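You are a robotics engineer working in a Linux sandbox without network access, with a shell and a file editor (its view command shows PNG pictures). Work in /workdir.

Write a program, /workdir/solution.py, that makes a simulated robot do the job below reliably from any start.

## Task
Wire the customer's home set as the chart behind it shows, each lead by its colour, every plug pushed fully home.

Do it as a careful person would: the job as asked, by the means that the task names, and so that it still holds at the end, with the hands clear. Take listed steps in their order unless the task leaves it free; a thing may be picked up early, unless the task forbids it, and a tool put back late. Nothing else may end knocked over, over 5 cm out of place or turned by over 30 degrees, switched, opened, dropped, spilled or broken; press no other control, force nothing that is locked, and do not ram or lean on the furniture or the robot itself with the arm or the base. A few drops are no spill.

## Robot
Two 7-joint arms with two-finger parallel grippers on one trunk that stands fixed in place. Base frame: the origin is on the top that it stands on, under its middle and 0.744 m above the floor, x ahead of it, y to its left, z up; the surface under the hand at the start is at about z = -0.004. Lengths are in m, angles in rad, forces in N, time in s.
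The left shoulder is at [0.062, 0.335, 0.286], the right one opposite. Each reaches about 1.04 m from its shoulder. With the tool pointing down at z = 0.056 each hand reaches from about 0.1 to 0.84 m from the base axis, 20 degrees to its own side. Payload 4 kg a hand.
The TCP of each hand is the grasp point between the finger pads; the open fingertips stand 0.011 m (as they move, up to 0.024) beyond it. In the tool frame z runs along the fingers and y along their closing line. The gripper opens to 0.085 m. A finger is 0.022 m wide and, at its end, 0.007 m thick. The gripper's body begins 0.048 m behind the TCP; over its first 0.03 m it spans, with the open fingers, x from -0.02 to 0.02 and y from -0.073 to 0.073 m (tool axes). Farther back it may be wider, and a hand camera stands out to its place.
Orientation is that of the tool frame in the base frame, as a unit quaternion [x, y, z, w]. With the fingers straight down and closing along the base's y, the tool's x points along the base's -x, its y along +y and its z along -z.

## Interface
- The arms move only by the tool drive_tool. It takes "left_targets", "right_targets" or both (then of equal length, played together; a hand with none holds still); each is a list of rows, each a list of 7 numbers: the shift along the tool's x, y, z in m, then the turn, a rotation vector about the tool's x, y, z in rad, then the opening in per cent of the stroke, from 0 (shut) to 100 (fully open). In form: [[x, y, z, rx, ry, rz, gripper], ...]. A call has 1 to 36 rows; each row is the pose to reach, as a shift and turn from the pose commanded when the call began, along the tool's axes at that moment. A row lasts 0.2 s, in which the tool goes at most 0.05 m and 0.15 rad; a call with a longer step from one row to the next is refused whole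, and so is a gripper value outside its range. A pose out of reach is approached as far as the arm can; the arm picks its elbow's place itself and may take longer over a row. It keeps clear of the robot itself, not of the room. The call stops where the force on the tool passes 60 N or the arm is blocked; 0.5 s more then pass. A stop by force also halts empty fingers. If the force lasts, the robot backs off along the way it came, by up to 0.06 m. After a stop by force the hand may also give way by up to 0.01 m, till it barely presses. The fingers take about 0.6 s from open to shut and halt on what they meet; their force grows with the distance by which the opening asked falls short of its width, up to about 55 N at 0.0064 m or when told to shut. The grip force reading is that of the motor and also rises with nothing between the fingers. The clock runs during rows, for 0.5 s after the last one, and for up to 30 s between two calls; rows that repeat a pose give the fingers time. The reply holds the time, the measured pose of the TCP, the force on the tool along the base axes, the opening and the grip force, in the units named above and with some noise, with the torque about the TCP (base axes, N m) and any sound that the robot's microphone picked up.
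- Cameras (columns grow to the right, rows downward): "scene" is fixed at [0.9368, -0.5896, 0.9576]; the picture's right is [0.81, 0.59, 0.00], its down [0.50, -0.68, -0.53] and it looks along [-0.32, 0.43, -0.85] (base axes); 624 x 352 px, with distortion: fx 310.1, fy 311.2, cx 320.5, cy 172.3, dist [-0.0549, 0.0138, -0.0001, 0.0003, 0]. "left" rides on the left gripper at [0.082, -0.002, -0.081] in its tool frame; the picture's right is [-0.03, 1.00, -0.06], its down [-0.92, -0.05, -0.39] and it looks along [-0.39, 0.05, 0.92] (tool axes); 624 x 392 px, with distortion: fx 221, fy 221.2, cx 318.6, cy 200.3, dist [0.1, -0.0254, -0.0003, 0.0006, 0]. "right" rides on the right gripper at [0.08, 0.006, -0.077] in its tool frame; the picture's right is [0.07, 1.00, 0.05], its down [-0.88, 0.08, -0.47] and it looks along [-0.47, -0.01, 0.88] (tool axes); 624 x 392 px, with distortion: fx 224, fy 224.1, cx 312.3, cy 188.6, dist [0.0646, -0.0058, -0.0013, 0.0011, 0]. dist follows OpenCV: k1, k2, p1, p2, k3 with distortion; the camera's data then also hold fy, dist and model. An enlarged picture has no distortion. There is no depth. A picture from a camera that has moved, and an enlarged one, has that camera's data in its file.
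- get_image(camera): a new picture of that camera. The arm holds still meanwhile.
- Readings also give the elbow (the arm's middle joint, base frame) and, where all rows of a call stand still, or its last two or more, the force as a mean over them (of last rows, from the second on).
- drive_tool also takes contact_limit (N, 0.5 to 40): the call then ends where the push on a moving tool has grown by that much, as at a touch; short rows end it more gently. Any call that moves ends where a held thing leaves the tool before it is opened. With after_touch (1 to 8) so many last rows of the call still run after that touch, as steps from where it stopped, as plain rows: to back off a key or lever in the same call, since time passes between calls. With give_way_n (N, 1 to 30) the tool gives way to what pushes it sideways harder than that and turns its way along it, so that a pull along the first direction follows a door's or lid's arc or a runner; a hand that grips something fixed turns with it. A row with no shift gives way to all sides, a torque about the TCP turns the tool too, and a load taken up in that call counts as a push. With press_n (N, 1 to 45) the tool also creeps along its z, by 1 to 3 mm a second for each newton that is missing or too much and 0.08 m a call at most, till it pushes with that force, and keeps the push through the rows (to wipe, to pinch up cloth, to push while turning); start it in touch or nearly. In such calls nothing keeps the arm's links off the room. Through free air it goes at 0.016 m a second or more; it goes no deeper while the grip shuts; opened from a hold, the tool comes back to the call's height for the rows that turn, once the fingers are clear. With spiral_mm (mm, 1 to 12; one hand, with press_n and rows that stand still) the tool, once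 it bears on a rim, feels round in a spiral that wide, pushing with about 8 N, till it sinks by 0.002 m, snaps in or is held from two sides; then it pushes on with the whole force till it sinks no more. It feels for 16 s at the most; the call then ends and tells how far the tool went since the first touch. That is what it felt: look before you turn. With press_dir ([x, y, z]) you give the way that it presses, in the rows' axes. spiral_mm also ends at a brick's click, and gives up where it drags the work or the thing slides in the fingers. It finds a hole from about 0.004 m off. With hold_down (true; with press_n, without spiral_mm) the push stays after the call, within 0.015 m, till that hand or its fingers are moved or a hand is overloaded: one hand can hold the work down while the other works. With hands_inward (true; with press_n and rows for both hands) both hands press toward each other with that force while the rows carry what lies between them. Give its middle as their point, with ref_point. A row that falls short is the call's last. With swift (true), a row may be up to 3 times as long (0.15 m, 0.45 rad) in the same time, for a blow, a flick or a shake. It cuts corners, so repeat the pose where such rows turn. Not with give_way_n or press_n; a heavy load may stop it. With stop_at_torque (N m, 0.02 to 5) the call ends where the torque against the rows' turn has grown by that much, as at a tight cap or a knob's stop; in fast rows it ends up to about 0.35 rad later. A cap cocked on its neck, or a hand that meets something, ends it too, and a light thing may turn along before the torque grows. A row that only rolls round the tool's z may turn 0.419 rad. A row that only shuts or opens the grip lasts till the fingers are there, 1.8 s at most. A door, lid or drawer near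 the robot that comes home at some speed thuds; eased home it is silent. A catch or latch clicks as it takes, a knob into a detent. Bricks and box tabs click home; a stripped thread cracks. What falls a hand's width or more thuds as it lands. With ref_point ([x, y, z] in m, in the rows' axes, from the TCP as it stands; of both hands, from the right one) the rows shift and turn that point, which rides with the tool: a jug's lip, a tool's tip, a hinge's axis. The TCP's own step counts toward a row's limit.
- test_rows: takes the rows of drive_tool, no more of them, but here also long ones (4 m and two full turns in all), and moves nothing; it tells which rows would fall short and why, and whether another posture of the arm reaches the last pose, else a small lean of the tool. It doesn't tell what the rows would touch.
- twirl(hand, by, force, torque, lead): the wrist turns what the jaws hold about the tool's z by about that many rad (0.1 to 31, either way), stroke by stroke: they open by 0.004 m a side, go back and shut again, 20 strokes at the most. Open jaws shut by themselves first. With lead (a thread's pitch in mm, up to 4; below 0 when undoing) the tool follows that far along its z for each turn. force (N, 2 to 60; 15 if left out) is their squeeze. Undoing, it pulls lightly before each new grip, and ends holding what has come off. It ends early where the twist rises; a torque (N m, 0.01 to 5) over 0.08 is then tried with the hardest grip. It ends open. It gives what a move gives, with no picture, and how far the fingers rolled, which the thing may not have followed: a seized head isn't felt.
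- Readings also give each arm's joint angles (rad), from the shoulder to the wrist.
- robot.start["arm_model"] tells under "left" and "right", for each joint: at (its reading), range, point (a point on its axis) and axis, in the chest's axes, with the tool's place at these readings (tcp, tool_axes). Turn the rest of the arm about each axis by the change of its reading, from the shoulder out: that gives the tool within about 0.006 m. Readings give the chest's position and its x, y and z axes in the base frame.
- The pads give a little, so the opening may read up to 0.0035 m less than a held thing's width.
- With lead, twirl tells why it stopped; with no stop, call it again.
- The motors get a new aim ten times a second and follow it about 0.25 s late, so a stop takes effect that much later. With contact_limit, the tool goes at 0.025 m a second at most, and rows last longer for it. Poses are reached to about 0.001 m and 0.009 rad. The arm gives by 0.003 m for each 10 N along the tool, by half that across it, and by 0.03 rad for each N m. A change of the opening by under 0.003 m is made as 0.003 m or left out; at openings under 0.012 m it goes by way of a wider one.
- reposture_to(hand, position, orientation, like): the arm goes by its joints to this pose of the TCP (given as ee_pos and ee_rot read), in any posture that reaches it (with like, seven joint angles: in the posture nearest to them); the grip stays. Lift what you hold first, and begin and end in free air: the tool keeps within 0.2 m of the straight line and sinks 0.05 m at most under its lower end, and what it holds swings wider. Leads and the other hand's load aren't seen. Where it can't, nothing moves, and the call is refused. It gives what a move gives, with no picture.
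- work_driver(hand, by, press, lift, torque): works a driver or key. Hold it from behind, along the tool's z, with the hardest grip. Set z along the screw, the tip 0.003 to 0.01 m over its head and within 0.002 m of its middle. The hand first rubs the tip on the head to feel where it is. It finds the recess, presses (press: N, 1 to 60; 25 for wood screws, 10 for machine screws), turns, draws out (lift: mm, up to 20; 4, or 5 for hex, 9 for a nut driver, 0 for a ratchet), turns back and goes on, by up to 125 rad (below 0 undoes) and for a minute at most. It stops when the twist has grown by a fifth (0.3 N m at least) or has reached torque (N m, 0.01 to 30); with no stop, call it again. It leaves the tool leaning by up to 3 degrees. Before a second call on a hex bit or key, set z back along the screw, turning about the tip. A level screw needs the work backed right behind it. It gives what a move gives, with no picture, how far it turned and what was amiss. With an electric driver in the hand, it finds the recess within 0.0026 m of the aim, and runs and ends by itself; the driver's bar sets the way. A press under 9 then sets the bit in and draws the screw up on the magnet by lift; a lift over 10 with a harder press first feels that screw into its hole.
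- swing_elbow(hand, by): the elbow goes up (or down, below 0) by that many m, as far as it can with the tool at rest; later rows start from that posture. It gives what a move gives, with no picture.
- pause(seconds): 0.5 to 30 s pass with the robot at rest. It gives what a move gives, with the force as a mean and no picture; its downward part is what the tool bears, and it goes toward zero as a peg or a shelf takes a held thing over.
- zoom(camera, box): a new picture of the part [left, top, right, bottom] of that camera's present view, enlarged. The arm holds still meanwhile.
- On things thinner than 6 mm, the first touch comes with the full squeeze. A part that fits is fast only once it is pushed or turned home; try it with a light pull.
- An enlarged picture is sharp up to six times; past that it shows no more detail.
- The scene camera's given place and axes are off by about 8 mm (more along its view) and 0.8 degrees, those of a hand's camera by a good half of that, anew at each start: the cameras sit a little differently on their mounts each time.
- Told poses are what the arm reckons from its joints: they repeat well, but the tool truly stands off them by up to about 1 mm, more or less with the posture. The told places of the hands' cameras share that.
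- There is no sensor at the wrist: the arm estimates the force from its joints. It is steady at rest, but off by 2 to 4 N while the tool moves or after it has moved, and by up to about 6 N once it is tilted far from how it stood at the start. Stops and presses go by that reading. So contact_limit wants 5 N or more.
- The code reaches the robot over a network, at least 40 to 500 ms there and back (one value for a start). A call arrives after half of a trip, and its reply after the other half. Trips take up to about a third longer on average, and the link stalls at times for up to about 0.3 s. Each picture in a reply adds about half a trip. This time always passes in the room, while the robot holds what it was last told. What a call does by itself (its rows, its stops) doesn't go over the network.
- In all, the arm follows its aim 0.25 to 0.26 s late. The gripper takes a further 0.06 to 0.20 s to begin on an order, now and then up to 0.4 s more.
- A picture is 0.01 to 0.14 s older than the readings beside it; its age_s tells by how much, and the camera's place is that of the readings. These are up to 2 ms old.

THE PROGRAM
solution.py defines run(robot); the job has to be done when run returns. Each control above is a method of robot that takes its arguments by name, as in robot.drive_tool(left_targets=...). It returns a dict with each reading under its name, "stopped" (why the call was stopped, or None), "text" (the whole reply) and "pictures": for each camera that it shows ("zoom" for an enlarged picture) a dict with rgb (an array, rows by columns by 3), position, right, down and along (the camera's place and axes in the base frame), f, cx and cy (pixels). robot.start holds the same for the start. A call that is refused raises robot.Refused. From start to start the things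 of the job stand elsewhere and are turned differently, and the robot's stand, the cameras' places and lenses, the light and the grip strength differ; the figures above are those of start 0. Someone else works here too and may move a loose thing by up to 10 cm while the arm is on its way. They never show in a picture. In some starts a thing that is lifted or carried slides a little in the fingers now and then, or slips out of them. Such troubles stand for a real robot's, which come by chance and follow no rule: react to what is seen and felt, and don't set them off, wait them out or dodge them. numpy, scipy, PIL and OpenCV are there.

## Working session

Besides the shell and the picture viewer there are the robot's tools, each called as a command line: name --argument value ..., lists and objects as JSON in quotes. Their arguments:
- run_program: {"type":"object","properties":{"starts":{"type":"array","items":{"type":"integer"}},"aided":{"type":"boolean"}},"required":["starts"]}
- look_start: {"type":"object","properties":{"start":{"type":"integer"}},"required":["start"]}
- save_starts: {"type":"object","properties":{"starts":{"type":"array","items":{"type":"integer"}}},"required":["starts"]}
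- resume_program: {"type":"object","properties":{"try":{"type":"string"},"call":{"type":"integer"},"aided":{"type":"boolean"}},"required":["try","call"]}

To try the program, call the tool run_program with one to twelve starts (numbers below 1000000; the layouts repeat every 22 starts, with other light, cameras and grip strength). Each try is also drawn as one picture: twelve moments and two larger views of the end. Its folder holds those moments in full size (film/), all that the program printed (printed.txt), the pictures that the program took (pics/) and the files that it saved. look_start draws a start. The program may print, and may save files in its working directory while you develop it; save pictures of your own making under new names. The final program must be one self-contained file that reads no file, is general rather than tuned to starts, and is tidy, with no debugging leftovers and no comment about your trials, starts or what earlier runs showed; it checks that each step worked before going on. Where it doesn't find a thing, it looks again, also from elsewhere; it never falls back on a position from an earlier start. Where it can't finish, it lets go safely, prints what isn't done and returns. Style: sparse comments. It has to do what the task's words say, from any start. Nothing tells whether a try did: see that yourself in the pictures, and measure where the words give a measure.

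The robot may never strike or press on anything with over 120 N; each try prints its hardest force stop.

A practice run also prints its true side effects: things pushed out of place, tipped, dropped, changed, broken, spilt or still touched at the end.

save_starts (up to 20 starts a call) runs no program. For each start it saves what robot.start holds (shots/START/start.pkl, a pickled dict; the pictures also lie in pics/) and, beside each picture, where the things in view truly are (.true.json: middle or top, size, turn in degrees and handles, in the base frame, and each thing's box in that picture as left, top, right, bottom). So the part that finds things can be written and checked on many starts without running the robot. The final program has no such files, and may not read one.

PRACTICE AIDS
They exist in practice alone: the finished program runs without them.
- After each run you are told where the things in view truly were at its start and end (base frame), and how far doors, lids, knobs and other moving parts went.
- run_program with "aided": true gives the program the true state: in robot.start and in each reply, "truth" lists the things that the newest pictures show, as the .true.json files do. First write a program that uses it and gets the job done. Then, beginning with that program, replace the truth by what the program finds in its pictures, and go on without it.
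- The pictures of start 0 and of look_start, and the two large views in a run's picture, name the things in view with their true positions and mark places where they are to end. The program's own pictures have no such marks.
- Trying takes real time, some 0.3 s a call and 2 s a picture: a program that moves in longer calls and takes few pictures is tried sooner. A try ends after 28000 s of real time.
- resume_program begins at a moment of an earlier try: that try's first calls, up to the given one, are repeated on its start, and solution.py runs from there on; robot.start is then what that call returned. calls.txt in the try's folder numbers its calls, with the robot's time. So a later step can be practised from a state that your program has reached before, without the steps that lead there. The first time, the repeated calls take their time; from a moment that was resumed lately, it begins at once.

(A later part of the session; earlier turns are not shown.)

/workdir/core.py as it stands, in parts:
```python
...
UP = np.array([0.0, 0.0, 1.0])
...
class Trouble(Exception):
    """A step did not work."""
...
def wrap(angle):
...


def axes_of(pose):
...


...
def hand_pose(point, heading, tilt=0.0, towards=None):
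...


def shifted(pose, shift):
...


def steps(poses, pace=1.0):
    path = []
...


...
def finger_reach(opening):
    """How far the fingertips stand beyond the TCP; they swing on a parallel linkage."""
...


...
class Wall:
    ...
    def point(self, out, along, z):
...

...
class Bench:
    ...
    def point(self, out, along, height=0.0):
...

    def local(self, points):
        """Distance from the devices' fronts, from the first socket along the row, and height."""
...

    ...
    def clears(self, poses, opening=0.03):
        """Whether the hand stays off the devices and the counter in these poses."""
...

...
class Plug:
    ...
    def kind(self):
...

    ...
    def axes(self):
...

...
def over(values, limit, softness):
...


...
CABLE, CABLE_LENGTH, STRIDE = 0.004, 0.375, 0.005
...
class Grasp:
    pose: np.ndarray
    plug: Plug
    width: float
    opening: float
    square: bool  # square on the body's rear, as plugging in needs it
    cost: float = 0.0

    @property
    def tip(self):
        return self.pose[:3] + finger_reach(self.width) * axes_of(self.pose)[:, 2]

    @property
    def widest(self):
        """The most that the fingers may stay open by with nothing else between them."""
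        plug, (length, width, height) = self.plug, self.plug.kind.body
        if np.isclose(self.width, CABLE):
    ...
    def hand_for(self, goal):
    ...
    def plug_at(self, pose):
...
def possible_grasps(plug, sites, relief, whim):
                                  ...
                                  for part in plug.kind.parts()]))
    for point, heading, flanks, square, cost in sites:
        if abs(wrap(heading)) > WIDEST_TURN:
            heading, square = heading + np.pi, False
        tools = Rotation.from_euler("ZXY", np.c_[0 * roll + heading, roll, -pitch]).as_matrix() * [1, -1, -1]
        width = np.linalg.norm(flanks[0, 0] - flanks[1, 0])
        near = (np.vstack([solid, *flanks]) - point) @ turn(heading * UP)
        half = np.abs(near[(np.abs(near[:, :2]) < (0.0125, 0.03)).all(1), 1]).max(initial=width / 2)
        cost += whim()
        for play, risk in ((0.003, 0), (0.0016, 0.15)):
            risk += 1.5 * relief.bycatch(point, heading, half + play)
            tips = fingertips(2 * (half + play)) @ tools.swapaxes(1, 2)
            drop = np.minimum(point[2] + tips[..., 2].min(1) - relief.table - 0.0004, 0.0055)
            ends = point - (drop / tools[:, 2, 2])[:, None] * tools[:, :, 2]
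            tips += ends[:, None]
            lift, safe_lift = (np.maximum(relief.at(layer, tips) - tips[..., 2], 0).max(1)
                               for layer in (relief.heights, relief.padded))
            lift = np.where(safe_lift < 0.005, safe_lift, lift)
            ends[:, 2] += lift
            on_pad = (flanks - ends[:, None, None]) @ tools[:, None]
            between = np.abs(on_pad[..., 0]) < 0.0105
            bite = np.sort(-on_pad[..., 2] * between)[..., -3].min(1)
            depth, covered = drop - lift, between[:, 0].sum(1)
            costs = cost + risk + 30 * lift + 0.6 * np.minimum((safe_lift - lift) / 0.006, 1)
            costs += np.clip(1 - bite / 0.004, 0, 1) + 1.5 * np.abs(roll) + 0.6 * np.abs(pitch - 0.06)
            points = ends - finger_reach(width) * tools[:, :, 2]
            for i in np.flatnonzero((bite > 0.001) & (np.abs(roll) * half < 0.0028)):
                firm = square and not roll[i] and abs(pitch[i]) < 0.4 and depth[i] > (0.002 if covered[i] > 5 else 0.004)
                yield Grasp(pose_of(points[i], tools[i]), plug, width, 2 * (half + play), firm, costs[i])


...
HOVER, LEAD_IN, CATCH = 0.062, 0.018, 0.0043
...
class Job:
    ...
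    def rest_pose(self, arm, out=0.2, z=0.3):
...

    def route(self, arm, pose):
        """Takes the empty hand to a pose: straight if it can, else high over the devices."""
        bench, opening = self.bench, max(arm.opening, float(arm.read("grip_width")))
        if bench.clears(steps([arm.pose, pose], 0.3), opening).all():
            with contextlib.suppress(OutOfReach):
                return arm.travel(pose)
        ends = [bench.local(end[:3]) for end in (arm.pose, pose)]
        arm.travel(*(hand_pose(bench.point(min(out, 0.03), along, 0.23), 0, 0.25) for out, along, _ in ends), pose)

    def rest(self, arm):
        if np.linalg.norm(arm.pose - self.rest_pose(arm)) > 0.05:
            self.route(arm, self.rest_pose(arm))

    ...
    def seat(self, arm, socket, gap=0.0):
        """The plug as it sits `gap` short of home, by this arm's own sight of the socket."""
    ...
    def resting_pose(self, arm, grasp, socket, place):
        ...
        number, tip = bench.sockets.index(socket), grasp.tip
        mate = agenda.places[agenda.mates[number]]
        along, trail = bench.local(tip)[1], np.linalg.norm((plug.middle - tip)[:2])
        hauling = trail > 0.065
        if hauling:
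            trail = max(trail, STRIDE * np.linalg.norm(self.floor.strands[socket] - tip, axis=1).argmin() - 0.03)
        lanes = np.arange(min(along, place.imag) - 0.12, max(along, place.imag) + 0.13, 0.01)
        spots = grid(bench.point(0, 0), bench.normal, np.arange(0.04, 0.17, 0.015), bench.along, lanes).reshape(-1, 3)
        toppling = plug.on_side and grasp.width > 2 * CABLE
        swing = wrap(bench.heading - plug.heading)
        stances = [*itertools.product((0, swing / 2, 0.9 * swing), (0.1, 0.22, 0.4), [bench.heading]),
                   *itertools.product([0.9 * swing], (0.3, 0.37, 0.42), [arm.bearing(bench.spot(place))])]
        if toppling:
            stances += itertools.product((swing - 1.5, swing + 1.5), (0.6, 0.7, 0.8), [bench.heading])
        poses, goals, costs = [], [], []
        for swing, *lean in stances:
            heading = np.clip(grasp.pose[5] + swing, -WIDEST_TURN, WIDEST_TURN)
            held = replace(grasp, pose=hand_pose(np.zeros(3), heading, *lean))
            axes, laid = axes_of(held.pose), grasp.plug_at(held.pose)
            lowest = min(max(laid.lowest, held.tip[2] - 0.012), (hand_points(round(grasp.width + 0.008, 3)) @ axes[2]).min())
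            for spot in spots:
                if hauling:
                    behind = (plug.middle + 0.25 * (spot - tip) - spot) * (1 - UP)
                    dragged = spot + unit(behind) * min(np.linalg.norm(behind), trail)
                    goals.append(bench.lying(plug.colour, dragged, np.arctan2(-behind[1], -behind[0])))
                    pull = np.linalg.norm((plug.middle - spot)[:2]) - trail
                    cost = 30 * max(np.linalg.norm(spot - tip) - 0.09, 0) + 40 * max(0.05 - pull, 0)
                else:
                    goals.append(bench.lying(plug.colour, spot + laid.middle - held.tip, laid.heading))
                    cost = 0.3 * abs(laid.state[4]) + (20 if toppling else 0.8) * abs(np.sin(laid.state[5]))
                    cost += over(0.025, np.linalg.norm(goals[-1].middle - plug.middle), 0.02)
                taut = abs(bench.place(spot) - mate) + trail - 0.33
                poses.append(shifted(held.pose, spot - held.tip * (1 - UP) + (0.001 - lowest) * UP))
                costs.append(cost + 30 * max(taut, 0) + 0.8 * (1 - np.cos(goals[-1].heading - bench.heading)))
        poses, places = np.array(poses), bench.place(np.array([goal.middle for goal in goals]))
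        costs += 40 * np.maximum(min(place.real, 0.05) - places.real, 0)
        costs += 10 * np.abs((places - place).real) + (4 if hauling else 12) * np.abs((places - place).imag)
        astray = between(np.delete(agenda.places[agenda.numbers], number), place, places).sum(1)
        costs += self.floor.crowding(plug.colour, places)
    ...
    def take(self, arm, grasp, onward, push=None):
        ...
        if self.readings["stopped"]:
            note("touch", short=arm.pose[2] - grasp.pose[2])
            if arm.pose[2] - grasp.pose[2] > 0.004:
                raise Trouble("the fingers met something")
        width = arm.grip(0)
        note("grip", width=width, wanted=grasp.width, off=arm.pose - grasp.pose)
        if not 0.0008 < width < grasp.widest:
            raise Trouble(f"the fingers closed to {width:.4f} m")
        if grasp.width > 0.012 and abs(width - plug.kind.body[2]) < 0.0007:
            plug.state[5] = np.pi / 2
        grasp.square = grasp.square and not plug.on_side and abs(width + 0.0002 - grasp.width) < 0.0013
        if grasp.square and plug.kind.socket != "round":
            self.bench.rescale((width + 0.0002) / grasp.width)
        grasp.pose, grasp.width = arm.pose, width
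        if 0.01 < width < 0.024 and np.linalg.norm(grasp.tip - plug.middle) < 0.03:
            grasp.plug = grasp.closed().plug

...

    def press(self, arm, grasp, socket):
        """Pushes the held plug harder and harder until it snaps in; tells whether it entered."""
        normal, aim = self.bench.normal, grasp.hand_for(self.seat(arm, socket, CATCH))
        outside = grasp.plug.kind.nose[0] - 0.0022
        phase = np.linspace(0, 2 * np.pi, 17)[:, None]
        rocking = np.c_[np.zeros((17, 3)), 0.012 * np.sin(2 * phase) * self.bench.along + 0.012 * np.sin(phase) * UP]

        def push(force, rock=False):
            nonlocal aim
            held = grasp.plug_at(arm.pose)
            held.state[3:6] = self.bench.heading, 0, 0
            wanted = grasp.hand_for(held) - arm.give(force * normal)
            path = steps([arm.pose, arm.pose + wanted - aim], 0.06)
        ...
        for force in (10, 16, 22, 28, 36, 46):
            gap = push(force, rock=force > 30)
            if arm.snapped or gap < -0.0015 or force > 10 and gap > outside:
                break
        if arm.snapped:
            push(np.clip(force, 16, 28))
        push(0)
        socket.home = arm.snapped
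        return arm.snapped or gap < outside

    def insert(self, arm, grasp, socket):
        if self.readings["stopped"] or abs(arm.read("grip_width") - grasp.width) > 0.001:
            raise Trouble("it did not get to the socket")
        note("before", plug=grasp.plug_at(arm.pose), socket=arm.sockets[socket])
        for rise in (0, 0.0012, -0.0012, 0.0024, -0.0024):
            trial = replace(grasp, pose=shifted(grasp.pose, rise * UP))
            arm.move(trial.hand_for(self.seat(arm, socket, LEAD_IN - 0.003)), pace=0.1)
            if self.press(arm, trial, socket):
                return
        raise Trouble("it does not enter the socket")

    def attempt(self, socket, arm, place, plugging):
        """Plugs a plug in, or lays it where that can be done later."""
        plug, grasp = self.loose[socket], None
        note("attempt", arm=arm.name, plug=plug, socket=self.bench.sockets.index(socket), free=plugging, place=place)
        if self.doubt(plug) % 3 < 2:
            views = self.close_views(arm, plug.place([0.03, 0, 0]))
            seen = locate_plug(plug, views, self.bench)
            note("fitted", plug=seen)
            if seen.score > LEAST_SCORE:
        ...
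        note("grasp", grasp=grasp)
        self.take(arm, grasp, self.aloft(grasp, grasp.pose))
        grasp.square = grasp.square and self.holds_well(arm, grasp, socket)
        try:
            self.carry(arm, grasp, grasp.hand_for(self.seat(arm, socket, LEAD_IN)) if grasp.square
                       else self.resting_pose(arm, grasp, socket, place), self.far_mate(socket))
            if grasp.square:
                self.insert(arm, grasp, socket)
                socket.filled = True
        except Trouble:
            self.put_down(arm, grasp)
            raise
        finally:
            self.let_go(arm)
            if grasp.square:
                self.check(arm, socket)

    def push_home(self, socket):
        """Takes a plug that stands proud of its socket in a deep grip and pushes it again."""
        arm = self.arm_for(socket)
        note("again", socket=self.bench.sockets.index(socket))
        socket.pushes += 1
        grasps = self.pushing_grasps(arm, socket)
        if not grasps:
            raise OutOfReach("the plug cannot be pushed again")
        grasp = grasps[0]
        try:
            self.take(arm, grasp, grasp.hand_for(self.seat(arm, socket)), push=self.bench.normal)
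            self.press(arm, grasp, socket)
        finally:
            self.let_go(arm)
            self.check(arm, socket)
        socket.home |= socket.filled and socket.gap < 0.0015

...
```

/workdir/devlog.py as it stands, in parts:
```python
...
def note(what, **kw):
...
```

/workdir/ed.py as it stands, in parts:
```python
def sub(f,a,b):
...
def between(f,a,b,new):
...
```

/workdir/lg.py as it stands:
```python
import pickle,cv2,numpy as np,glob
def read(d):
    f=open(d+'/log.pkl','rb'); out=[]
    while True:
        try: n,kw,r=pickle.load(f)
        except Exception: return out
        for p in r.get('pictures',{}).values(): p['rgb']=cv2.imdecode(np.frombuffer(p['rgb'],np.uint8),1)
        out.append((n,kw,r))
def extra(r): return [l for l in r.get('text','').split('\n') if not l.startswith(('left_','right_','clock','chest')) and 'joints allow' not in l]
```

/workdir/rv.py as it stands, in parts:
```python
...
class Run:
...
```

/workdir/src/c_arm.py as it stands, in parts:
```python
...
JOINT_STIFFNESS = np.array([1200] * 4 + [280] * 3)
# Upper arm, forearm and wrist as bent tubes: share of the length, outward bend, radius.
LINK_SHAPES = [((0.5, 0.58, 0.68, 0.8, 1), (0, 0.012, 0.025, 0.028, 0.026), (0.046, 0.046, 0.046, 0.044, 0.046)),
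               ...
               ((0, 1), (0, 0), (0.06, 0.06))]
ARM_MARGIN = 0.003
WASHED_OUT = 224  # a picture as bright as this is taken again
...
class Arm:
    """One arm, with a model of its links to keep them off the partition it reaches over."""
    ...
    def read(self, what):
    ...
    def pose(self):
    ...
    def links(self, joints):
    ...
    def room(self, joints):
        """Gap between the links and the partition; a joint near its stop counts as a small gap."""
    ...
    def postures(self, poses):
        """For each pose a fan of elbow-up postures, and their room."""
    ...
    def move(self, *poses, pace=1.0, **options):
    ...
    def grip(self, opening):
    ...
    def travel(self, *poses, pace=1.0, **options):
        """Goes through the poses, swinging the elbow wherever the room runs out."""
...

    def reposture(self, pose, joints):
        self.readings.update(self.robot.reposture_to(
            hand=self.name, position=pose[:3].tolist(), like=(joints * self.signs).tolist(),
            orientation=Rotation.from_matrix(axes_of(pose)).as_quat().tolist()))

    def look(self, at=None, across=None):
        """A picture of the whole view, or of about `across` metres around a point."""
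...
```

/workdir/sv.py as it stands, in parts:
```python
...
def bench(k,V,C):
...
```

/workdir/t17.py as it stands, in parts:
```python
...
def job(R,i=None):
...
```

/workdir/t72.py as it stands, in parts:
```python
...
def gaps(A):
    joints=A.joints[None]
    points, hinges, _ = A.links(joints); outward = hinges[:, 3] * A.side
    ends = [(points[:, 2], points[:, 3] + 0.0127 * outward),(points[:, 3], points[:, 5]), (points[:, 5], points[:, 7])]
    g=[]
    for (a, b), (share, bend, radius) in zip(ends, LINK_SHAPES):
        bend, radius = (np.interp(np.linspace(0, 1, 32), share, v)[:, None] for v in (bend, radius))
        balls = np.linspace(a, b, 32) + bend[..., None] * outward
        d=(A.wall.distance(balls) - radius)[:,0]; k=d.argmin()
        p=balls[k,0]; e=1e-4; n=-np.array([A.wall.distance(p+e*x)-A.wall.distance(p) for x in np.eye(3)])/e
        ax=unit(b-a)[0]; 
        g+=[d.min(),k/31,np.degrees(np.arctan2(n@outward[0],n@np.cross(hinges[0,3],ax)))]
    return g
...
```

View /workdir/runs/026_start138/film.png

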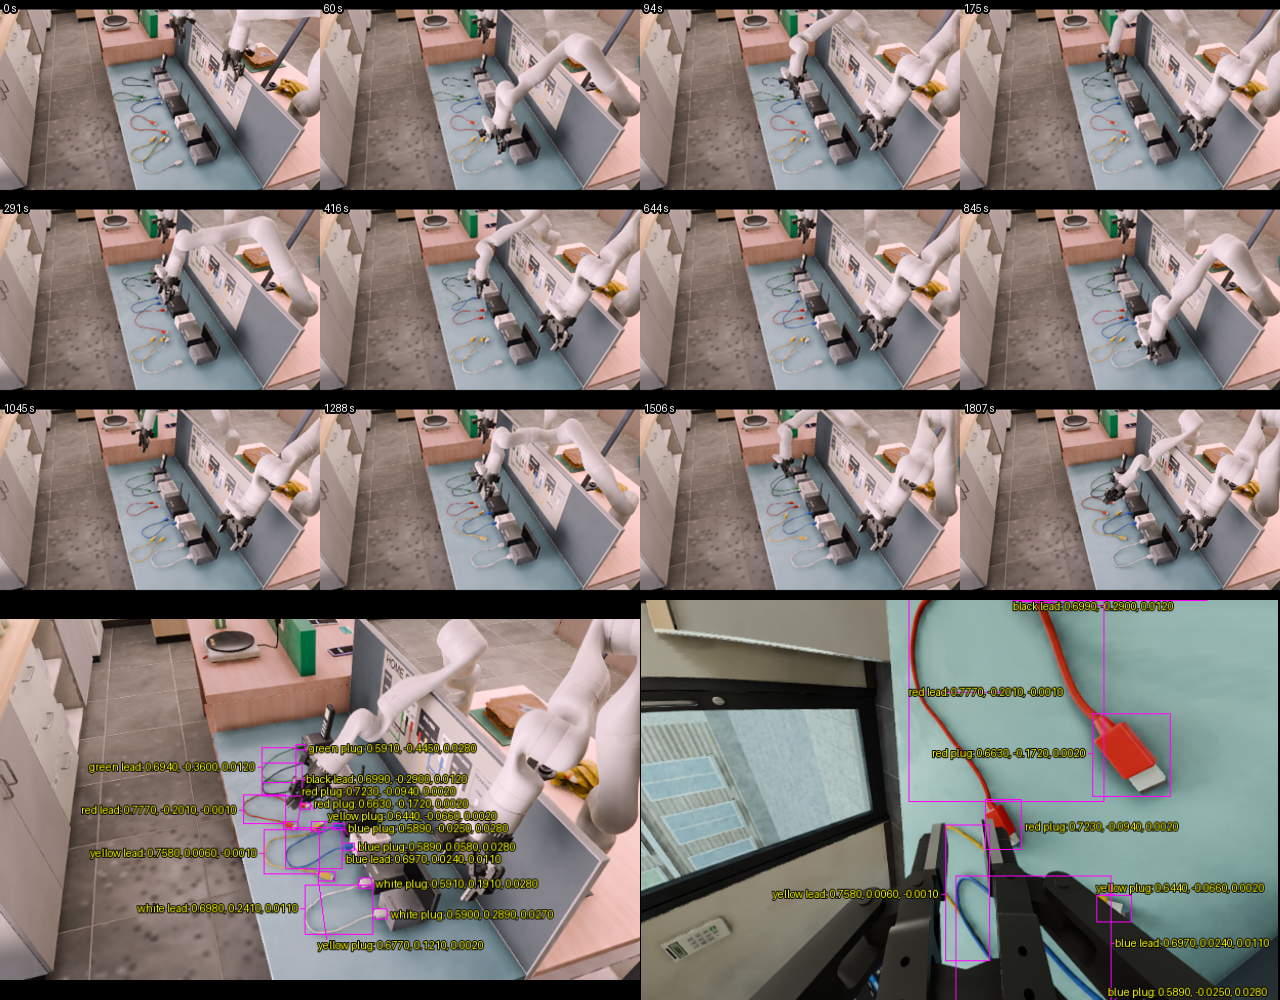

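```bash
cd /workdir
cat mkresume.py ed.py build.sh dev_short.py; cat src/i_plan.py
```

```text
# mkresume.py RUN ATTEMPT ROUNDS -> solution.py that goes on from that attempt's survey; prints the call to resume at
from rv import *
import pickle,base64,os,lg
R=Run(sys.argv[1]); a=R.att[int(sys.argv[2])]; raw=[r for n,kw,r in R.L if n=='note' and kw=='mapped'][0]; st=dict(R.L[0][2]); st.pop('truth',None)
st['pictures']={k:dict(p,rgb=p['rgb'].shape) for k,p in st['pictures'].items()}
blob=base64.b64encode(pickle.dumps((raw,st,a['survey']['filled'],a['survey'].get('covers'),R.casts)))
open('dev_resume.py','w').write('''
import base64
def _obj(v):
    if isinstance(v,list): return [_obj(x) for x in v]
        d={k:_obj(x) for k,x in v.items() if k!='__c'}
        if '__c' not in v: return d
        c=globals()[v['__c']]; o=c.__new__(c); o.__dict__.update(d); return o
    return v
def _wire(self):
    raw,st,filled,covers,casts=pickle.loads(base64.b64decode(%r)); m=_obj(raw); self.bench,self.wall=m['bench'],m['wall']
    for p in st['pictures'].values(): p['rgb']=np.zeros(p['rgb'],np.uint8)
    if covers is not None: self.covers=covers
    for s,f in zip(self.bench.sockets,filled): s.filled=s.home=f
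    for a in self.arms:
        a.robot.start=st; a.wall=self.wall; a.cast=casts[a.name]; a.mount=m['mounts'][a.name]; a.sockets=dict(zip([s for s in self.bench.sockets if a.serves(s.centre)],m['sockets'][a.name]))
    note('mapped',**{k:m[k] for k in('bench','wall','mounts','sockets')}); self.plug_all()
Job.wire=_wire; ROUNDS=%s
'''%(blob,sys.argv[3]))
os.system('./build.sh devlog.py dev_resume.py'); print('resume',sys.argv[1],'at',a['n']-1)
def sub(f,a,b):
    f='src/'+f+'.py'; s=open(f).read(); assert s.count(a)==1,(f,a,s.count(a)); open(f,'w').write(s.replace(a,b))
def between(f,a,b,new):
    f='src/'+f+'.py'; s=open(f).read(); assert s.count(a)==1,(f,a,s.count(a)); i=s.index(a); j=s.index(b,i) if b else len(s); open(f,'w').write(s[:i]+new+s[j:])
#!/bin/bash
# build.sh [devfile...] : core.py = the real program; solution.py = core + dev wrappers
cd /workdir; cat src/[a-z]_*.py > core.py; cat core.py "$@" > solution.py; python3 -c "import solution"
ROUNDS=6
# The order of the moves

AWKWARD, READY, PLUGGED = range(3)
TANGLE, BEAM = 8, 1200

# Each field has a first axis that counts layouts; spots tells for each plug the number of its place.
Layouts = collections.namedtuple("Layouts", "spots covers links")


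def between(places, starts, goals):
    """Which of the places lie between a start and its goal, along the row."""
    return (places - goals[:, None]).imag * (places - np.reshape(starts, (-1, 1))).imag < 0


def likely_halves(end, mates):
    """The course of a lead's half from one end, for each place of its other end."""
    angles, half = np.linspace(-0.08, 1.8, 24), (mates[:, None] - end) / 2
    bulge = 0.9 * np.sqrt(np.maximum((0.52 * CABLE_LENGTH) ** 2 - np.abs(half) ** 2, 0.002))
    return end + half * (1 - np.cos(angles)) + bulge * np.sin(angles)


def hooks(links):
    return np.maximum(np.abs(links) - 1, 0)


def promising(spent, ahead):
    """Orders layouts by their likely cost, with those that have got furthest mixed in."""
    cheap, far = (np.argsort(np.argsort(weight * spent + ahead)) for weight in (1, 0.2))
    return np.argsort(np.minimum(cheap, 6 * far))


class Agenda:
    """Orders the moves so that no lead gets twisted, taut, hooked into another or laid on a loose plug.

    The places are where the plugs are now, their homes, and spare ones. states[i, p] tells how plug i
    would lie at place p, and ways[p, q] that one arm gets from place p to place q.
    """

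    def __init__(self, sockets, floor, places, states, ways, remote, fatigue):
        self.places, self.states, self.ways, self.remote, self.fatigue = places, states, ways, remote, fatigue
        self.numbers = numbers = np.arange(len(sockets))
        self.homes = numbers + len(sockets)
        self.leads = np.array([COLOURS.index(socket.colour) for socket in sockets])
        self.mates = ((self.leads == self.leads[:, None]) & (numbers != numbers[:, None])).argmax(1)
        self.sides = np.sign(numbers - self.mates)
        self.bars = np.array([hindrance(likely_halves(place, places), plugged, places)
                              for place, plugged in zip(places, states.max(0) == PLUGGED)])
        self.flanks = places.imag + 0.02 * self.sides[:, None]
        for i, (socket, side) in enumerate(zip(sockets, self.sides)):
            if socket in floor.strands:
                self.bars[i, self.mates[i]] = hindrance(floor.half(socket), socket.filled, places)
                self.flanks[i, i] = side * (side * floor.half(socket).imag).max()
        self.now = Layouts(np.uint8(numbers[None]), floor.covers[None], (floor.links * (hooks(floor.links) > 0))[None])

    def strain(self, i, span, loose_ends):
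        """What it costs if plug i comes to lie that far from its mate."""
        return (TANGLE * over(0.025, span.imag * self.sides[i], 0.04) + 30 * np.maximum(np.abs(span) - 0.24, 0)
                + 4 * np.maximum(np.abs(span.imag) - 0.13, 0) * loose_ends)

    def barred(self, spots, i, at):
        return self.bars[spots, spots[:, self.mates], at[:, None]] * (self.leads != self.leads[i])

    def moves(self, layouts, i):
        """Each move of plug i: the layout that it starts from, its cost, and the layout that it leaves."""
        mate, lead, state, lanes = self.mates[i], self.leads[i], self.states[i], self.places.imag
        here, home = lanes[:, None], lanes[self.homes[i]]
        allowed = np.abs(lanes - (here + home) / 2) < np.abs(here - home) / 2 + 0.11
        allowed &= (np.arange(len(lanes)) > self.homes[-1]) & self.ways.any(1)
        allowed &= (state[:, None] < PLUGGED) & ((np.abs(lanes - here) > 0.025) | (state[:, None] == AWKWARD))
        allowed[:, self.homes[i]] = state == READY
        rows, goals = np.nonzero(allowed[layouts.spots[:, i]])
        spots, covers, links = after = Layouts(*(field[rows] for field in layouts))
        places, loose = self.places[spots], self.states[self.numbers, spots] < PLUGGED
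        goal, staging, others = self.places[goals], state[goals] < PLUGGED, self.leads != lead

        waiting = np.interp(self.places.real, (0.1, 0.16, 0.2), (0, 0.1, 0.6))[layouts.spots].sum(1)
        costs = 1 + (waiting + 0.5 * hooks(layouts.links).sum((1, 2)))[rows]
        costs += self.barred(spots, i, spots[:, i]).sum(1) + staging * (self.barred(spots, i, goals).sum(1) + self.fatigue[i])
        costs += self.strain(i, goal - places[:, mate], 1 * staging + loose[:, mate])
        costs += TANGLE * (staging & ~self.ways[spots[:, i], goals])

        crossed = between(places, places[:, i], goal) & others
        turns = (crossed * self.sides) @ (self.leads[:, None] == np.arange(len(COLOURS)))
        hooked = hooks(links[:, lead])
        link = links[:, lead] + (hooked > 0) * turns * self.sides[i] * np.sign(goal.imag - places[:, i].imag)[:, None]
        eased, beneath = hooks(link) < hooked, covers[:, :, lead] | (hooked > 0)
        costs += (crossed * (TANGLE * (beneath & ~eased)[:, self.leads] + 0.2 * ~loose)).sum(1)
        costs += np.abs(goal - places[:, i]) * (1.5 * (beneath[:, self.leads] & loose).sum(1) + 15 * hooks(link).sum(1))

        inside = (self.flanks[self.numbers, spots] - goal[:, None].imag) * self.sides > -0.01
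        inside &= inside[:, self.mates] & others
        untouched = (spots[:, [i, mate]] == [i, mate]).all(1) & loose[:, mate]
        towing = 3 * (inside & beneath[:, self.leads]).any(1) + 2 * ~staging
        costs += untouched * (TANGLE * self.remote[i] + towing * self.remote[mate])

        covered = inside & ~beneath[:, self.leads] | crossed
        covers[:, lead, self.leads] |= covered | covered[:, self.mates]
        covers[:, lead] &= ~eased
        covers[:, :, lead] |= eased
        links[:, lead] = links[:, :, lead] = link * (hooks(link) > 0)
        spots[:, i] = goals
        return rows, costs, *after

    def outlook(self, spots, covers, links):
        """A guess at what finishing from each layout costs."""
        lanes, states = self.places.imag[spots], self.states[self.numbers, spots]
        costs = (1.1 * (PLUGGED - states) + 6 * np.abs(lanes - self.places.imag[self.homes])).sum(1)
        costs += 2 * hooks(links).sum((1, 2))
        plugged = states == PLUGGED
        for i in self.numbers:
            barred = self.barred(spots, i, spots[:, i])
            costs += ~plugged[:, i] * np.where(plugged, barred, np.minimum(barred, 0.4)).sum(1)
        for i, j in itertools.combinations(self.numbers, 2):
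            up, down = covers[:, self.leads[i], self.leads[j]], covers[:, self.leads[j], self.leads[i]]
            costs += (lanes[:, i] > lanes[:, j]) * (0.2 + TANGLE * ((up | plugged[:, j]) & (down | plugged[:, i])))
        return costs

    def plan(self, reluctance):
        """Beam search to the end of the job; each move is the number of a plug and that of a place."""
        layouts, spent, plans, best = self.now, np.zeros(1), [[]], (np.inf, None)
        while len(spent) and len(plans[0]) < 45:
            found = []
            for i in self.numbers:
                rows, costs, *after = self.moves(layouts, i)
                costs += spent[rows] + (0 if plans[0] else reluctance[i])
                ahead = self.outlook(*after)
                good = promising(costs, ahead)[:4 * BEAM]
                found.append([field[good] for field in (ahead, costs, rows, np.full(len(rows), i), *after)])
            ahead, spent, rows, moved, spots, covers, links = map(np.concatenate, zip(*found))
            lanes, states = self.places.imag[spots], self.states[self.numbers, spots]
            kinds = np.c_[states, lanes.argsort(1), np.searchsorted(self.places.imag[self.homes], lanes), links.sum(1)]
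            order = promising(spent, ahead)
            kept = order[first_of_each(kinds[order] @ np.sqrt(np.pi + np.arange(kinds.shape[1])))[:BEAM]]
            plans = {k: plans[rows[k]] + [(moved[k], spots[k, moved[k]])] for k in kept}
            to_do = (PLUGGED - states[kept]).sum(1)
            best = min([best, *((spent[k], plans[k]) for k in kept[to_do == 0])])
            kept = kept[(to_do > 0) & (spent[kept] + to_do < best[0])]
            layouts, spent, plans = Layouts(spots[kept], covers[kept], links[kept]), spent[kept], [plans[k] for k in kept]
        self.cost = best[0]  # dev
        return best[1] or plans[0]
```

```bash
cd /workdir && python - <<'E'
from ed import *
# upper arm bulge
between('c_arm','# Upper arm, forearm and wrist as bent tubes','ARM_MARGIN','''# Upper arm (0), forearm (1) and wrist (2) as bent tubes: share of the length, outward bend, radius.
LINK_SHAPES = [(0, (0.5, 0.58, 0.68, 0.8, 1), (0, 0.012, 0.025, 0.028, 0.026), (0.046, 0.046, 0.046, 0.044, 0.046)),
               (0, (0.5, 0.58, 0.68, 0.8, 1), (0.02, 0.04, 0.056, 0.056, 0.05), (0.038, 0.038, 0.038, 0.037, 0.038)),
               (1, (0, 0.4, 0.7, 1), (-0.026, -0.022, 0, 0), (0.046, 0.043, 0.038, 0.045)),
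               (2, (0, 1), (0, 0), (0.06, 0.06))]
''')
sub('c_arm','''        for (a, b), (share, bend, radius) in zip(ends, LINK_SHAPES):''','''        for link, share, bend, radius in LINK_SHAPES:''')
sub('c_arm','balls = np.linspace(a, b, 32) +','balls = np.linspace(*ends[link], 32) +')
sub('c_arm','''    def reposture(self, pose, joints):''','''    def unwind(self, poses, bench):
        """Goes by the joints to one of these poses; for when no straight way is left."""
        ways = np.linspace(self.joints, self.postures(np.array(poses))[0].reshape(-1, 7), 30, axis=1)
        rooms = self.room(ways.reshape(-1, 7)).reshape(len(ways), -1)
        for k in np.argsort(np.ptp(ways, axis=1).sum(1) - 100 * rooms[:, -1]):
            points, _, frames = self.links(ways[k])
            path = np.array([*map(pose_of, points[:, 7], frames)])
            if (rooms[k, -1] > 2 * ARM_MARGIN and rooms[k].min() > min(rooms[k, 0], ARM_MARGIN) - 0.0005
                    and path[:, 2].min() > min(path[0, 2], 0.15) - 0.002 and bench.clears(path, self.opening).all()):
                return self.reposture(path[-1], ways[k, -1])

    def reposture(self, pose, joints):''')
between('j_job','    def route(self, arm, pose):','    def rest(self, arm):','''    def overhead(self, pose):
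        out, along, _ = self.bench.local(pose[:3])
        return hand_pose(self.bench.point(min(out, 0.03), along, 0.23), 0, 0.25)

    def route(self, arm, pose):
        """Takes the empty hand to a pose: straight if it can, else high over the devices."""
        opening = max(arm.opening, float(arm.read("grip_width")))
        if self.bench.clears(steps([arm.pose, pose], 0.3), opening).all():
            with contextlib.suppress(OutOfReach):
                return arm.travel(pose)
        try:
            arm.travel(self.overhead(arm.pose), self.overhead(pose), pose)
        except OutOfReach:
            arm.unwind([self.overhead(arm.pose), self.rest_pose(arm)], self.bench)
            raise

''')
sub('j_job','''        toppling = plug.on_side and grasp.width > 2 * CABLE
''','')
sub('j_job','''        if toppling:
            stances += itertools.product((swing - 1.5, swing + 1.5), (0.6, 0.7, 0.8), [bench.heading])
''','')
sub('j_job','''                    cost = 0.3 * abs(laid.state[4]) + (20 if toppling else 0.8) * abs(np.sin(laid.state[5]))
                    cost += over(''','''                    cost = 5 * abs(axes[2, 1]) if grasp.edgewise else 0.8 * abs(np.sin(laid.state[5]))
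                    cost += 0.3 * abs(laid.state[4]) + over(''')
sub('j_job','''        if grasp.width > 0.012 and abs(width - plug.kind.body[2]) < 0.0007:
            plug.state[5] = np.pi / 2
        grasp.square = grasp.square and not plug.on_side and''','''        _, broad, narrow = plug.kind.body
        grasp.edgewise = narrow < min(broad, grasp.width + 0.001) and abs(width - narrow * plug.state[6]) < 0.0007
        grasp.square = grasp.square and not grasp.edgewise and''')
sub('h_grasp','''    cost: float = 0.0
''','''    cost: float = 0.0
    edgewise: bool = False  # the plug stands on its narrow side
''')
sub('j_job','''    def press(self, arm, grasp, socket):
        """Pushes the held plug harder and harder until it snaps in; tells whether it entered."""
        normal, aim = self.bench.normal, grasp.hand_for(self.seat(arm, socket, CATCH))
        outside = grasp.plug.kind.nose[0] - 0.0022
''','''    def tip_over(self, arm):
        """Pushes the plug that was just laid down off its narrow side, with the inside of a finger."""
        arm.grip(0.026)
        _, across, ahead = axes_of(arm.pose).T
        height = self.bench.local(arm.pose[:3] + finger_reach(arm.opening) * ahead)[2]
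        start, across = shifted(arm.pose, (0.009 - height) * UP), self.chance.choice((-1, 1)) * across
        arm.travel(start, shifted(start, 0.006 * across), shifted(start, 0.018 * across + 0.006 * UP),
                   pace=0.06, contact_limit=7)

    def press(self, arm, grasp, socket, outside):
        """Pushes the held plug harder and harder until it snaps in, unless it stays `outside` short of home.

        Returns how far short of home it got.
        """
        normal, aim = self.bench.normal, grasp.hand_for(self.seat(arm, socket, CATCH))
''')
sub('j_job','''        return arm.snapped or gap < outside
''','''        return 0.0 if arm.snapped else gap
''')
between('j_job','    def insert(self, arm, grasp, socket):','    def attempt(','''    def insert(self, arm, grasp, socket):
        """Feels for the socket at several heights and pushes the held plug in."""
        def trial(rise):
            held = replace(grasp, pose=shifted(grasp.pose, rise * UP))
            arm.move(held.hand_for(self.seat(arm, socket, LEAD_IN - 0.003)), pace=0.1)
            gaps[rise] = self.press(arm, held, socket, outside)
            return gaps[rise] < outside

        if self.readings["stopped"] or abs(arm.read("grip_width") - grasp.width) > 0.001:
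            raise Trouble("it did not get to the socket")
        note("before", plug=grasp.plug_at(arm.pose), socket=arm.sockets[socket])
        gaps, outside = {}, grasp.plug.kind.nose[0] - 0.0022
        if not any(map(trial, (0, 0.0012, -0.0012, 0.0024, -0.0024))):
            outside = max(gaps.values()) - 0.0018
            if min(gaps.values()) > outside or not trial(min(gaps, key=gaps.get)):
                raise Trouble("it does not enter the socket")

''')
sub('j_job','''                socket.filled = True
        except Trouble:''','''                socket.filled = True
            elif grasp.edgewise:
                note("tip")
                with contextlib.suppress(Trouble):
                    self.tip_over(arm)
        except Trouble:''')
sub('j_job','''            self.press(arm, grasp, socket)
''','''            self.press(arm, grasp, socket, grasp.plug.kind.nose[0])
''')
E
./build.sh devlog.py; python - <<'E'
from t17 import *
R=Run('026_start138'); j=job(R); r=[r for w,r in R.ev if w=='call'][-1]
class Rb:
    def reposture_to(s,**k): print(k); return {}
A=Arm(Rb(),'right',r); A.wall=R.wall
t=time.time(); A.unwind([j.overhead(A.pose),j.rest_pose(A)],R.bench); print(time.time()-t,A.joints,j.overhead(A.pose))
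E
```

```text
{'hand': 'right', 'position': [0.6085319604559889, -0.11596985745195881, 0.22449364930107563], 'like': [0.9279010651468684, 0.6875929552339136, 0.9137267457556244, 1.404002873378932, -0.549629052552071, 1.064017313644236, 0.012842387055086892], 'orientation': [0.9921976672287356, -2.969126247074624e-13, 0.12467473338995078, -1.9098298930432602e-13]}
0.01039743423461914 [ 0.883  0.937 -0.686  1.752  2.197  0.159 -0.148] [ 0.609 -0.116  0.224  0.    -0.25   0.   ]
```

```bash
cd /workdir && python mkresume.py 026_start138 1 4 && cat > dev_tip.py <<'E'

_take=Job.take; _tip=Job.tip_over; _forced=[2]
def take(self,arm,grasp,*a,**k):
    _take(self,arm,grasp,*a,**k)
    print('take',grasp.plug.colour,grasp.width,grasp.plug.state[5],grasp.edgewise)
    if _forced[0] and not grasp.edgewise and grasp.width>0.013: _forced[0]-=1; grasp.edgewise=True; grasp.square=False
def tip(self,arm):
    at=arm.pose[:3]-0.02*UP
    _tip(self,arm); arm.look(at,0.1); print('tipped',arm.read('force'))
Job.take=take; Job.tip_over=tip
E
./build.sh devlog.py dev_resume.py dev_tip.py
```

```text
resume 026_start138 at 121
```

resume_program --try "026_start138" --call 121

```text
start 138: the program ran to its end; ended at 537 s after 131 calls; force stops 0; side effects: none; picture: runs/027_start138/film.png
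truly, at the start (base frame, m): green lead middle [0.816, -0.277, -0.001]; green plug middle [0.706, -0.247, 0.002], turned 68.0 degrees; green plug middle [0.73, -0.217, 0.002], turned 67.0 degrees; black lead middle [0.731, -0.418, -0.001]; black plug middle [0.634, -0.404, 0.002], turned 60.0 degrees; black plug middle [0.633, -0.337, 0.002], turned 60.0 degrees; red lead middle [0.764, -0.013, -0.001]; red plug middle [0.699, 0.0, 0.002], turned 36.0 degrees; red plug middle [0.659, 0.085, 0.002], turned 53.0 degrees; yellow lead middle [0.798, 0.174, 0.0]; yellow plug middle [0.732, 0.113, 0.002], turned 127.0 degrees; yellow plug middle [0.681, 0.127, 0.002], turned 120.0 degrees; blue lead middle [0.723, -0.162, -0.001]; blue plug middle [0.614, -0.205, 0.002], turned 88.0 degrees; blue plug middle [0.616, -0.149, 0.002], turned 88.0 degrees; white lead middle [0.756, 0.247, -0.001]
truly, at the end (base frame, m): green lead middle [0.732, -0.385, 0.007]; green plug middle [0.591, -0.445, 0.028], turned 90.0 degrees; green plug middle [0.726, -0.223, 0.002], turned 12.0 degrees; black lead middle [0.731, -0.418, -0.001]; black plug middle [0.634, -0.404, 0.002], turned 60.0 degrees; black plug middle [0.633, -0.337, 0.002], turned 60.0 degrees; red lead middle [0.734, -0.06, -0.001]; red plug middle [0.615, -0.075, 0.002], turned 78.0 degrees; red plug middle [0.639, -0.014, 0.002], turned 84.0 degrees; yellow lead middle [0.758, 0.082, -0.001]; yellow plug middle [0.643, 0.074, 0.002], turned 94.0 degrees; yellow plug middle [0.662, 0.132, 0.002], turned 84.0 degrees; blue lead middle [0.723, -0.161, -0.001]; blue plug middle [0.614, -0.205, 0.002], turned 90.0 degrees; blue plug middle [0.616, -0.149, 0.002], turned 88.0 degrees; white lead middle [0.724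, 0.216, -0.001]
take red 0.0141 0.0 False
tipped [ 1.2 -1.3 -2.8]
take red 0.0135 0.0 False
tipped [ 0.  -1.1 -1.2]
take white 0.0192 -0.0 False
take yellow 0.0141 -0.0 False
Not done: the black plug is not home in socket 2.
Not done: the green plug is not home in socket 3.
Not done: the black plug is not home in socket 4.
Not done: the red plug is not home in socket 5.
Not done: the red plug is not home in socket 6.
Not done: the yellow plug is not home in socket 7.
Not done: the blue plug is not home in socket 8.
Not done: the blue plug is not home in socket 9.
Not done: the yellow plug is not home in socket 10.
Not done: the white plug is not home in socket 11.
Not done: the white plug is not home in socket 12.
```

```bash
cd /workdir && cat mont.py; cat > t74.py <<'E'
import lg,sys,cv2,numpy as np
from mont import mont
L=lg.read('runs/'+sys.argv[1]); ims=[]; on=0
for n,kw,r in L:
    if n=='note' and kw=='tip': on=1
    if on and n=='drive_tool':
        h='left' if 'left_targets' in kw else 'right'; print(r[h+'_ee_pos'],r[h+'_force'],r[h+'_grip_width'],r['stopped'])
    if on and n=='zoom': ims.append(r['pictures']['zoom']['rgb']); on=0
cv2.imwrite('v/a.png',np.hstack(ims)[...,::-1])
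E
python t74.py 027_start138
```

```text
import sys,cv2,numpy as np
def mont(ims,cols,out,scale=1,labels=None):
    ims=[cv2.imread(i) if isinstance(i,str) else i for i in ims]
    if scale!=1: ims=[cv2.resize(i,None,fx=scale,fy=scale,interpolation=cv2.INTER_CUBIC if scale>1 else cv2.INTER_AREA) for i in ims]
    h=max(i.shape[0] for i in ims);w=max(i.shape[1] for i in ims)
    rows=(len(ims)+cols-1)//cols
    o=np.zeros((rows*h,cols*w,3),np.uint8)
    for k,i in enumerate(ims):
        r,c=divmod(k,cols);o[r*h:r*h+i.shape[0],c*w:c*w+i.shape[1]]=i
        if labels: cv2.putText(o,str(labels[k]),(c*w+4,r*h+16),0,0.5,(0,255,255),1)
    cv2.imwrite(out,o)
if __name__=='__main__':
    import os
    f=sys.argv[4:]
    mont(f,int(sys.argv[2]),sys.argv[1],float(sys.argv[3]),[os.path.basename(x) for x in f])
[0.6129, -0.0855, 0.027] [1.2, -0.5, -0.8] 0.0255 None
[0.6145, -0.0673, 0.0336] [1.2, -1.3, -2.8] 0.0255 None
[0.6426, -0.0252, 0.0225] [-0.3, 0.7, 0.1] 0.0255 None
[0.6444, -0.0069, 0.0333] [0.0, -1.1, -1.2] 0.0255 None
```

View /workdir/v/a.png

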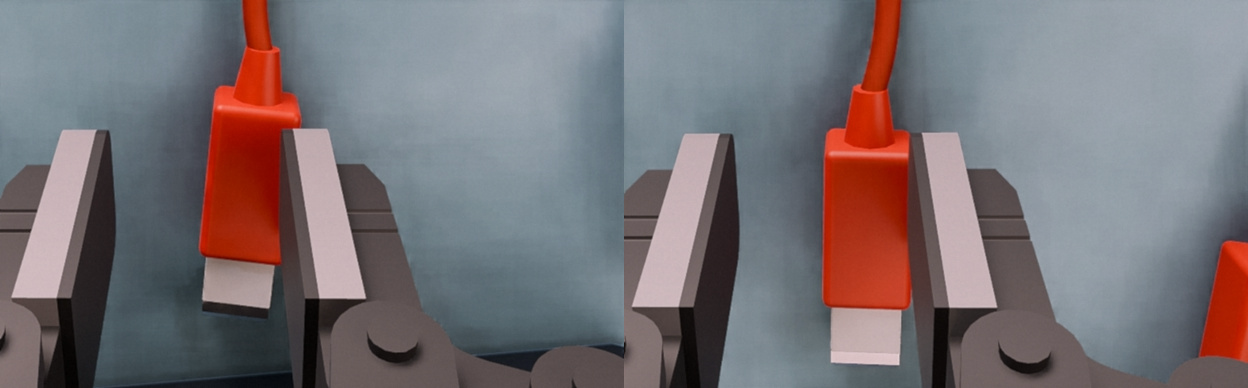

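```bash
cd /workdir && python - <<'E'
from ed import *
between('j_job','    def tip_over(self, arm):','    def press(','''    def tip_over(self, arm, width):
        """Rolls the plug that was just laid down over one of its edges, with the tip of a finger."""
        play = (arm.grip(0.028) - width) / 2
        _, across, ahead = axes_of(arm.pose).T
        height = self.bench.local(arm.pose[:3] + finger_reach(arm.opening) * ahead)[2]
        across = across * self.chance.choice((-1, 1))
        arc = play + width + (0.008j - width) * np.exp(-1j * np.linspace(0, 1.2, 7)) + np.linspace(0.001, 0.003, 7)
        arm.travel(*(shifted(arm.pose, at.real * across + (at.imag - height) * UP) for at in (0.008j, *arc)),
                   pace=0.1, contact_limit=7)

''')
sub('j_job','self.tip_over(arm)','self.tip_over(arm, grasp.width)')
E
sed -i 's/def tip(self,arm)/def tip(self,arm,w)/; s/_tip(self,arm);/_tip(self,arm,w);/' dev_tip.py; sed -i 's/ROUNDS=4/ROUNDS=2/' dev_resume.py;  ./build.sh devlog.py dev_resume.py dev_tip.py
```

```text
(no output)
```

resume_program --try "026_start138" --call 121

```text
start 138: the program ran to its end; ended at 384 s after 71 calls; force stops 0; side effects: none; picture: runs/028_start138/film.png
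truly, at the start (base frame, m): green lead middle [0.816, -0.277, -0.001]; green plug middle [0.706, -0.247, 0.002], turned 68.0 degrees; green plug middle [0.73, -0.217, 0.002], turned 67.0 degrees; black lead middle [0.731, -0.418, -0.001]; black plug middle [0.634, -0.404, 0.002], turned 60.0 degrees; black plug middle [0.633, -0.337, 0.002], turned 60.0 degrees; red lead middle [0.764, -0.013, -0.001]; red plug middle [0.699, 0.0, 0.002], turned 36.0 degrees; red plug middle [0.659, 0.085, 0.002], turned 53.0 degrees; yellow lead middle [0.798, 0.174, 0.0]; yellow plug middle [0.732, 0.113, 0.002], turned 127.0 degrees; yellow plug middle [0.681, 0.127, 0.002], turned 120.0 degrees; blue lead middle [0.723, -0.162, -0.001]; blue plug middle [0.614, -0.205, 0.002], turned 88.0 degrees; blue plug middle [0.616, -0.149, 0.002], turned 88.0 degrees; white lead middle [0.756, 0.247, -0.001]
truly, at the end (base frame, m): green lead middle [0.732, -0.385, 0.007]; green plug middle [0.591, -0.445, 0.028], turned 90.0 degrees; green plug middle [0.726, -0.223, 0.002], turned 12.0 degrees; black lead middle [0.731, -0.418, -0.001]; black plug middle [0.634, -0.404, 0.002], turned 60.0 degrees; black plug middle [0.633, -0.337, 0.002], turned 60.0 degrees; red lead middle [0.733, -0.063, -0.001]; red plug middle [0.614, -0.077, 0.002], turned 79.0 degrees; red plug middle [0.638, -0.037, 0.002], turned 96.0 degrees; yellow lead middle [0.798, 0.174, 0.0]; yellow plug middle [0.732, 0.113, 0.002], turned 127.0 degrees; yellow plug middle [0.681, 0.127, 0.002], turned 120.0 degrees; blue lead middle [0.723, -0.161, -0.001]; blue plug middle [0.614, -0.205, 0.002], turned 90.0 degrees; blue plug middle [0.616, -0.149, 0.002], turned 88.0 degrees; white lead middle [0.756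, 0.247, -0.001]
take red 0.0141 0.0 False
tipped [ 0.9 -1.4 -1.3]
take red 0.0135 0.0 False
tipped [ 1.7  1.5 -0.5]
Not done: the black plug is not home in socket 2.
Not done: the green plug is not home in socket 3.
Not done: the black plug is not home in socket 4.
Not done: the red plug is not home in socket 5.
Not done: the red plug is not home in socket 6.
Not done: the yellow plug is not home in socket 7.
Not done: the blue plug is not home in socket 8.
Not done: the blue plug is not home in socket 9.
Not done: the yellow plug is not home in socket 10.
Not done: the white plug is not home in socket 11.
Not done: the white plug is not home in socket 12.
```

```bash
cd /workdir && python t74.py 028_start138
```

```text
[0.6134, -0.0856, 0.0283] [1.0, -1.9, -0.8] 0.0276 None
[0.6156, -0.0593, 0.0347] [0.9, -1.4, -1.3] 0.0276 None
[0.6422, -0.0256, 0.0224] [1.2, -0.6, -0.7] 0.0276 None
[0.6412, -0.0521, 0.0328] [1.7, 1.5, -0.5] 0.0276 None
```

View /workdir/v/a.png

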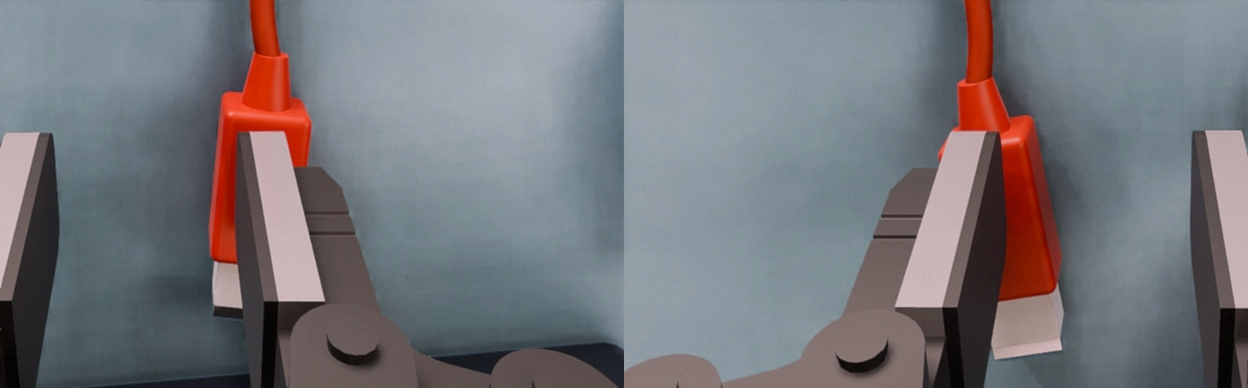

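```bash
cd /workdir && python - <<'E'
from ed import *
between('j_job','    def tip_over(self, arm, width):','    def press(','')
sub('j_job','''            elif grasp.edgewise:
                note("tip")
                with contextlib.suppress(Trouble):
                    self.tip_over(arm, grasp.width)
''','')
sub('h_grasp','''    edgewise: bool = False  # the plug stands on its narrow side
''','')
between('j_job','        _, broad, narrow = plug.kind.body',' abs(width + 0.0002 - grasp.width)','''        if grasp.width > 0.012 and abs(width - plug.kind.body[2] * plug.state[6]) < 0.0007:
            plug.state[5] = np.pi / 2
        grasp.square = grasp.square and not plug.on_side and''')
sub('j_job','''                    cost = 5 * abs(axes[2, 1]) if grasp.edgewise else 0.8 * abs(np.sin(laid.state[5]))
                    cost += 0.3 * abs(laid.state[4]) + over(''','''                    cost = 0.3 * abs(laid.state[4]) + (20 if toppling else 0.8) * abs(np.sin(laid.state[5]))
                    cost += over(''')
sub('j_job','''        swing = wrap(bench.heading - plug.heading)
''','''        toppling = plug.on_side and not hauling and self.tries[socket] % 3 < 2
        swing = wrap(bench.heading - plug.heading)
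''')
sub('j_job','''        poses, goals, costs = [], [], []
''','''        if toppling:
            stances += itertools.product((swing - 1.5, swing + 1.5), (0.48, 0.56), [bench.heading])
        poses, goals, costs = [], [], []
''')
sub('h_grasp','''        cost += whim()
''','''        cost += whim()
        # A plug on its side is rolled flat by its cable, leaning the hand first one way, then the other.
        leaning = -7 if plug.on_side and np.isclose(width, CABLE) else 1.5
''')
sub('h_grasp','+ 1.5 * np.abs(roll) +','+ leaning * np.abs(roll) +')
E
python mkresume.py 020_start44 21 9
```

```text
resume 020_start44 at 822
```

resume_program --try "020_start44" --call 822

```text
start 44: the program ran to its end; ended at 2143 s after 292 calls; force stops 0; side effects: none; picture: runs/029_start44/film.png
truly, at the start (base frame, m): green lead middle [0.75, -0.302, -0.002]; green plug middle [0.691, -0.407, 0.002], turned 142.0 degrees; green plug middle [0.666, -0.358, 0.002], turned 149.0 degrees; black lead middle [0.763, -0.53, -0.001]; black plug middle [0.698, -0.473, 0.002], turned 60.0 degrees; black plug middle [0.649, -0.5, 0.001], turned 59.0 degrees; red lead middle [0.736, -0.028, -0.002]; red plug middle [0.627, -0.074, 0.002], turned 93.0 degrees; red plug middle [0.629, -0.005, 0.002], turned 112.0 degrees; yellow lead middle [0.718, 0.171, -0.002]; yellow plug middle [0.666, 0.096, 0.002], turned 134.0 degrees; yellow plug middle [0.614, 0.119, 0.002], turned 82.0 degrees; blue lead middle [0.725, -0.206, -0.002]; blue plug middle [0.618, -0.261, 0.002], turned 108.0 degrees; blue plug middle [0.621, -0.186, 0.002], turned 82.0 degrees; white lead middle [0.671, 0.282, -0.002]
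truly, at the end (base frame, m): green lead middle [0.698, -0.388, 0.011]; green plug middle [0.598, -0.481, 0.027], turned 92.0 degrees; green plug middle [0.592, -0.307, 0.027], turned 92.0 degrees; black lead middle [0.691, -0.339, 0.028]; black plug middle [0.592, -0.268, 0.028], turned 91.0 degrees; black plug middle [0.596, -0.387, 0.027], turned -88.0 degrees; red lead middle [0.695, -0.194, 0.011]; red plug middle [0.589, -0.229, 0.027], turned 92.0 degrees; red plug middle [0.586, -0.15, 0.027], turned 92.0 degrees; yellow lead middle [0.671, -0.011, 0.019]; yellow plug middle [0.685, 0.053, 0.007], turned 2.0 degrees; yellow plug middle [0.584, -0.105, 0.027], turned 94.0 degrees; blue lead middle [0.688, -0.011, 0.009]; blue plug middle [0.583, -0.061, 0.027], turned 92.0 degrees; blue plug middle [0.58, 0.022, 0.027], turned 91.0 degrees; white lead middle [0.669, 0.199, 0.02]
Not done: the yellow plug is not home in socket 10.
```

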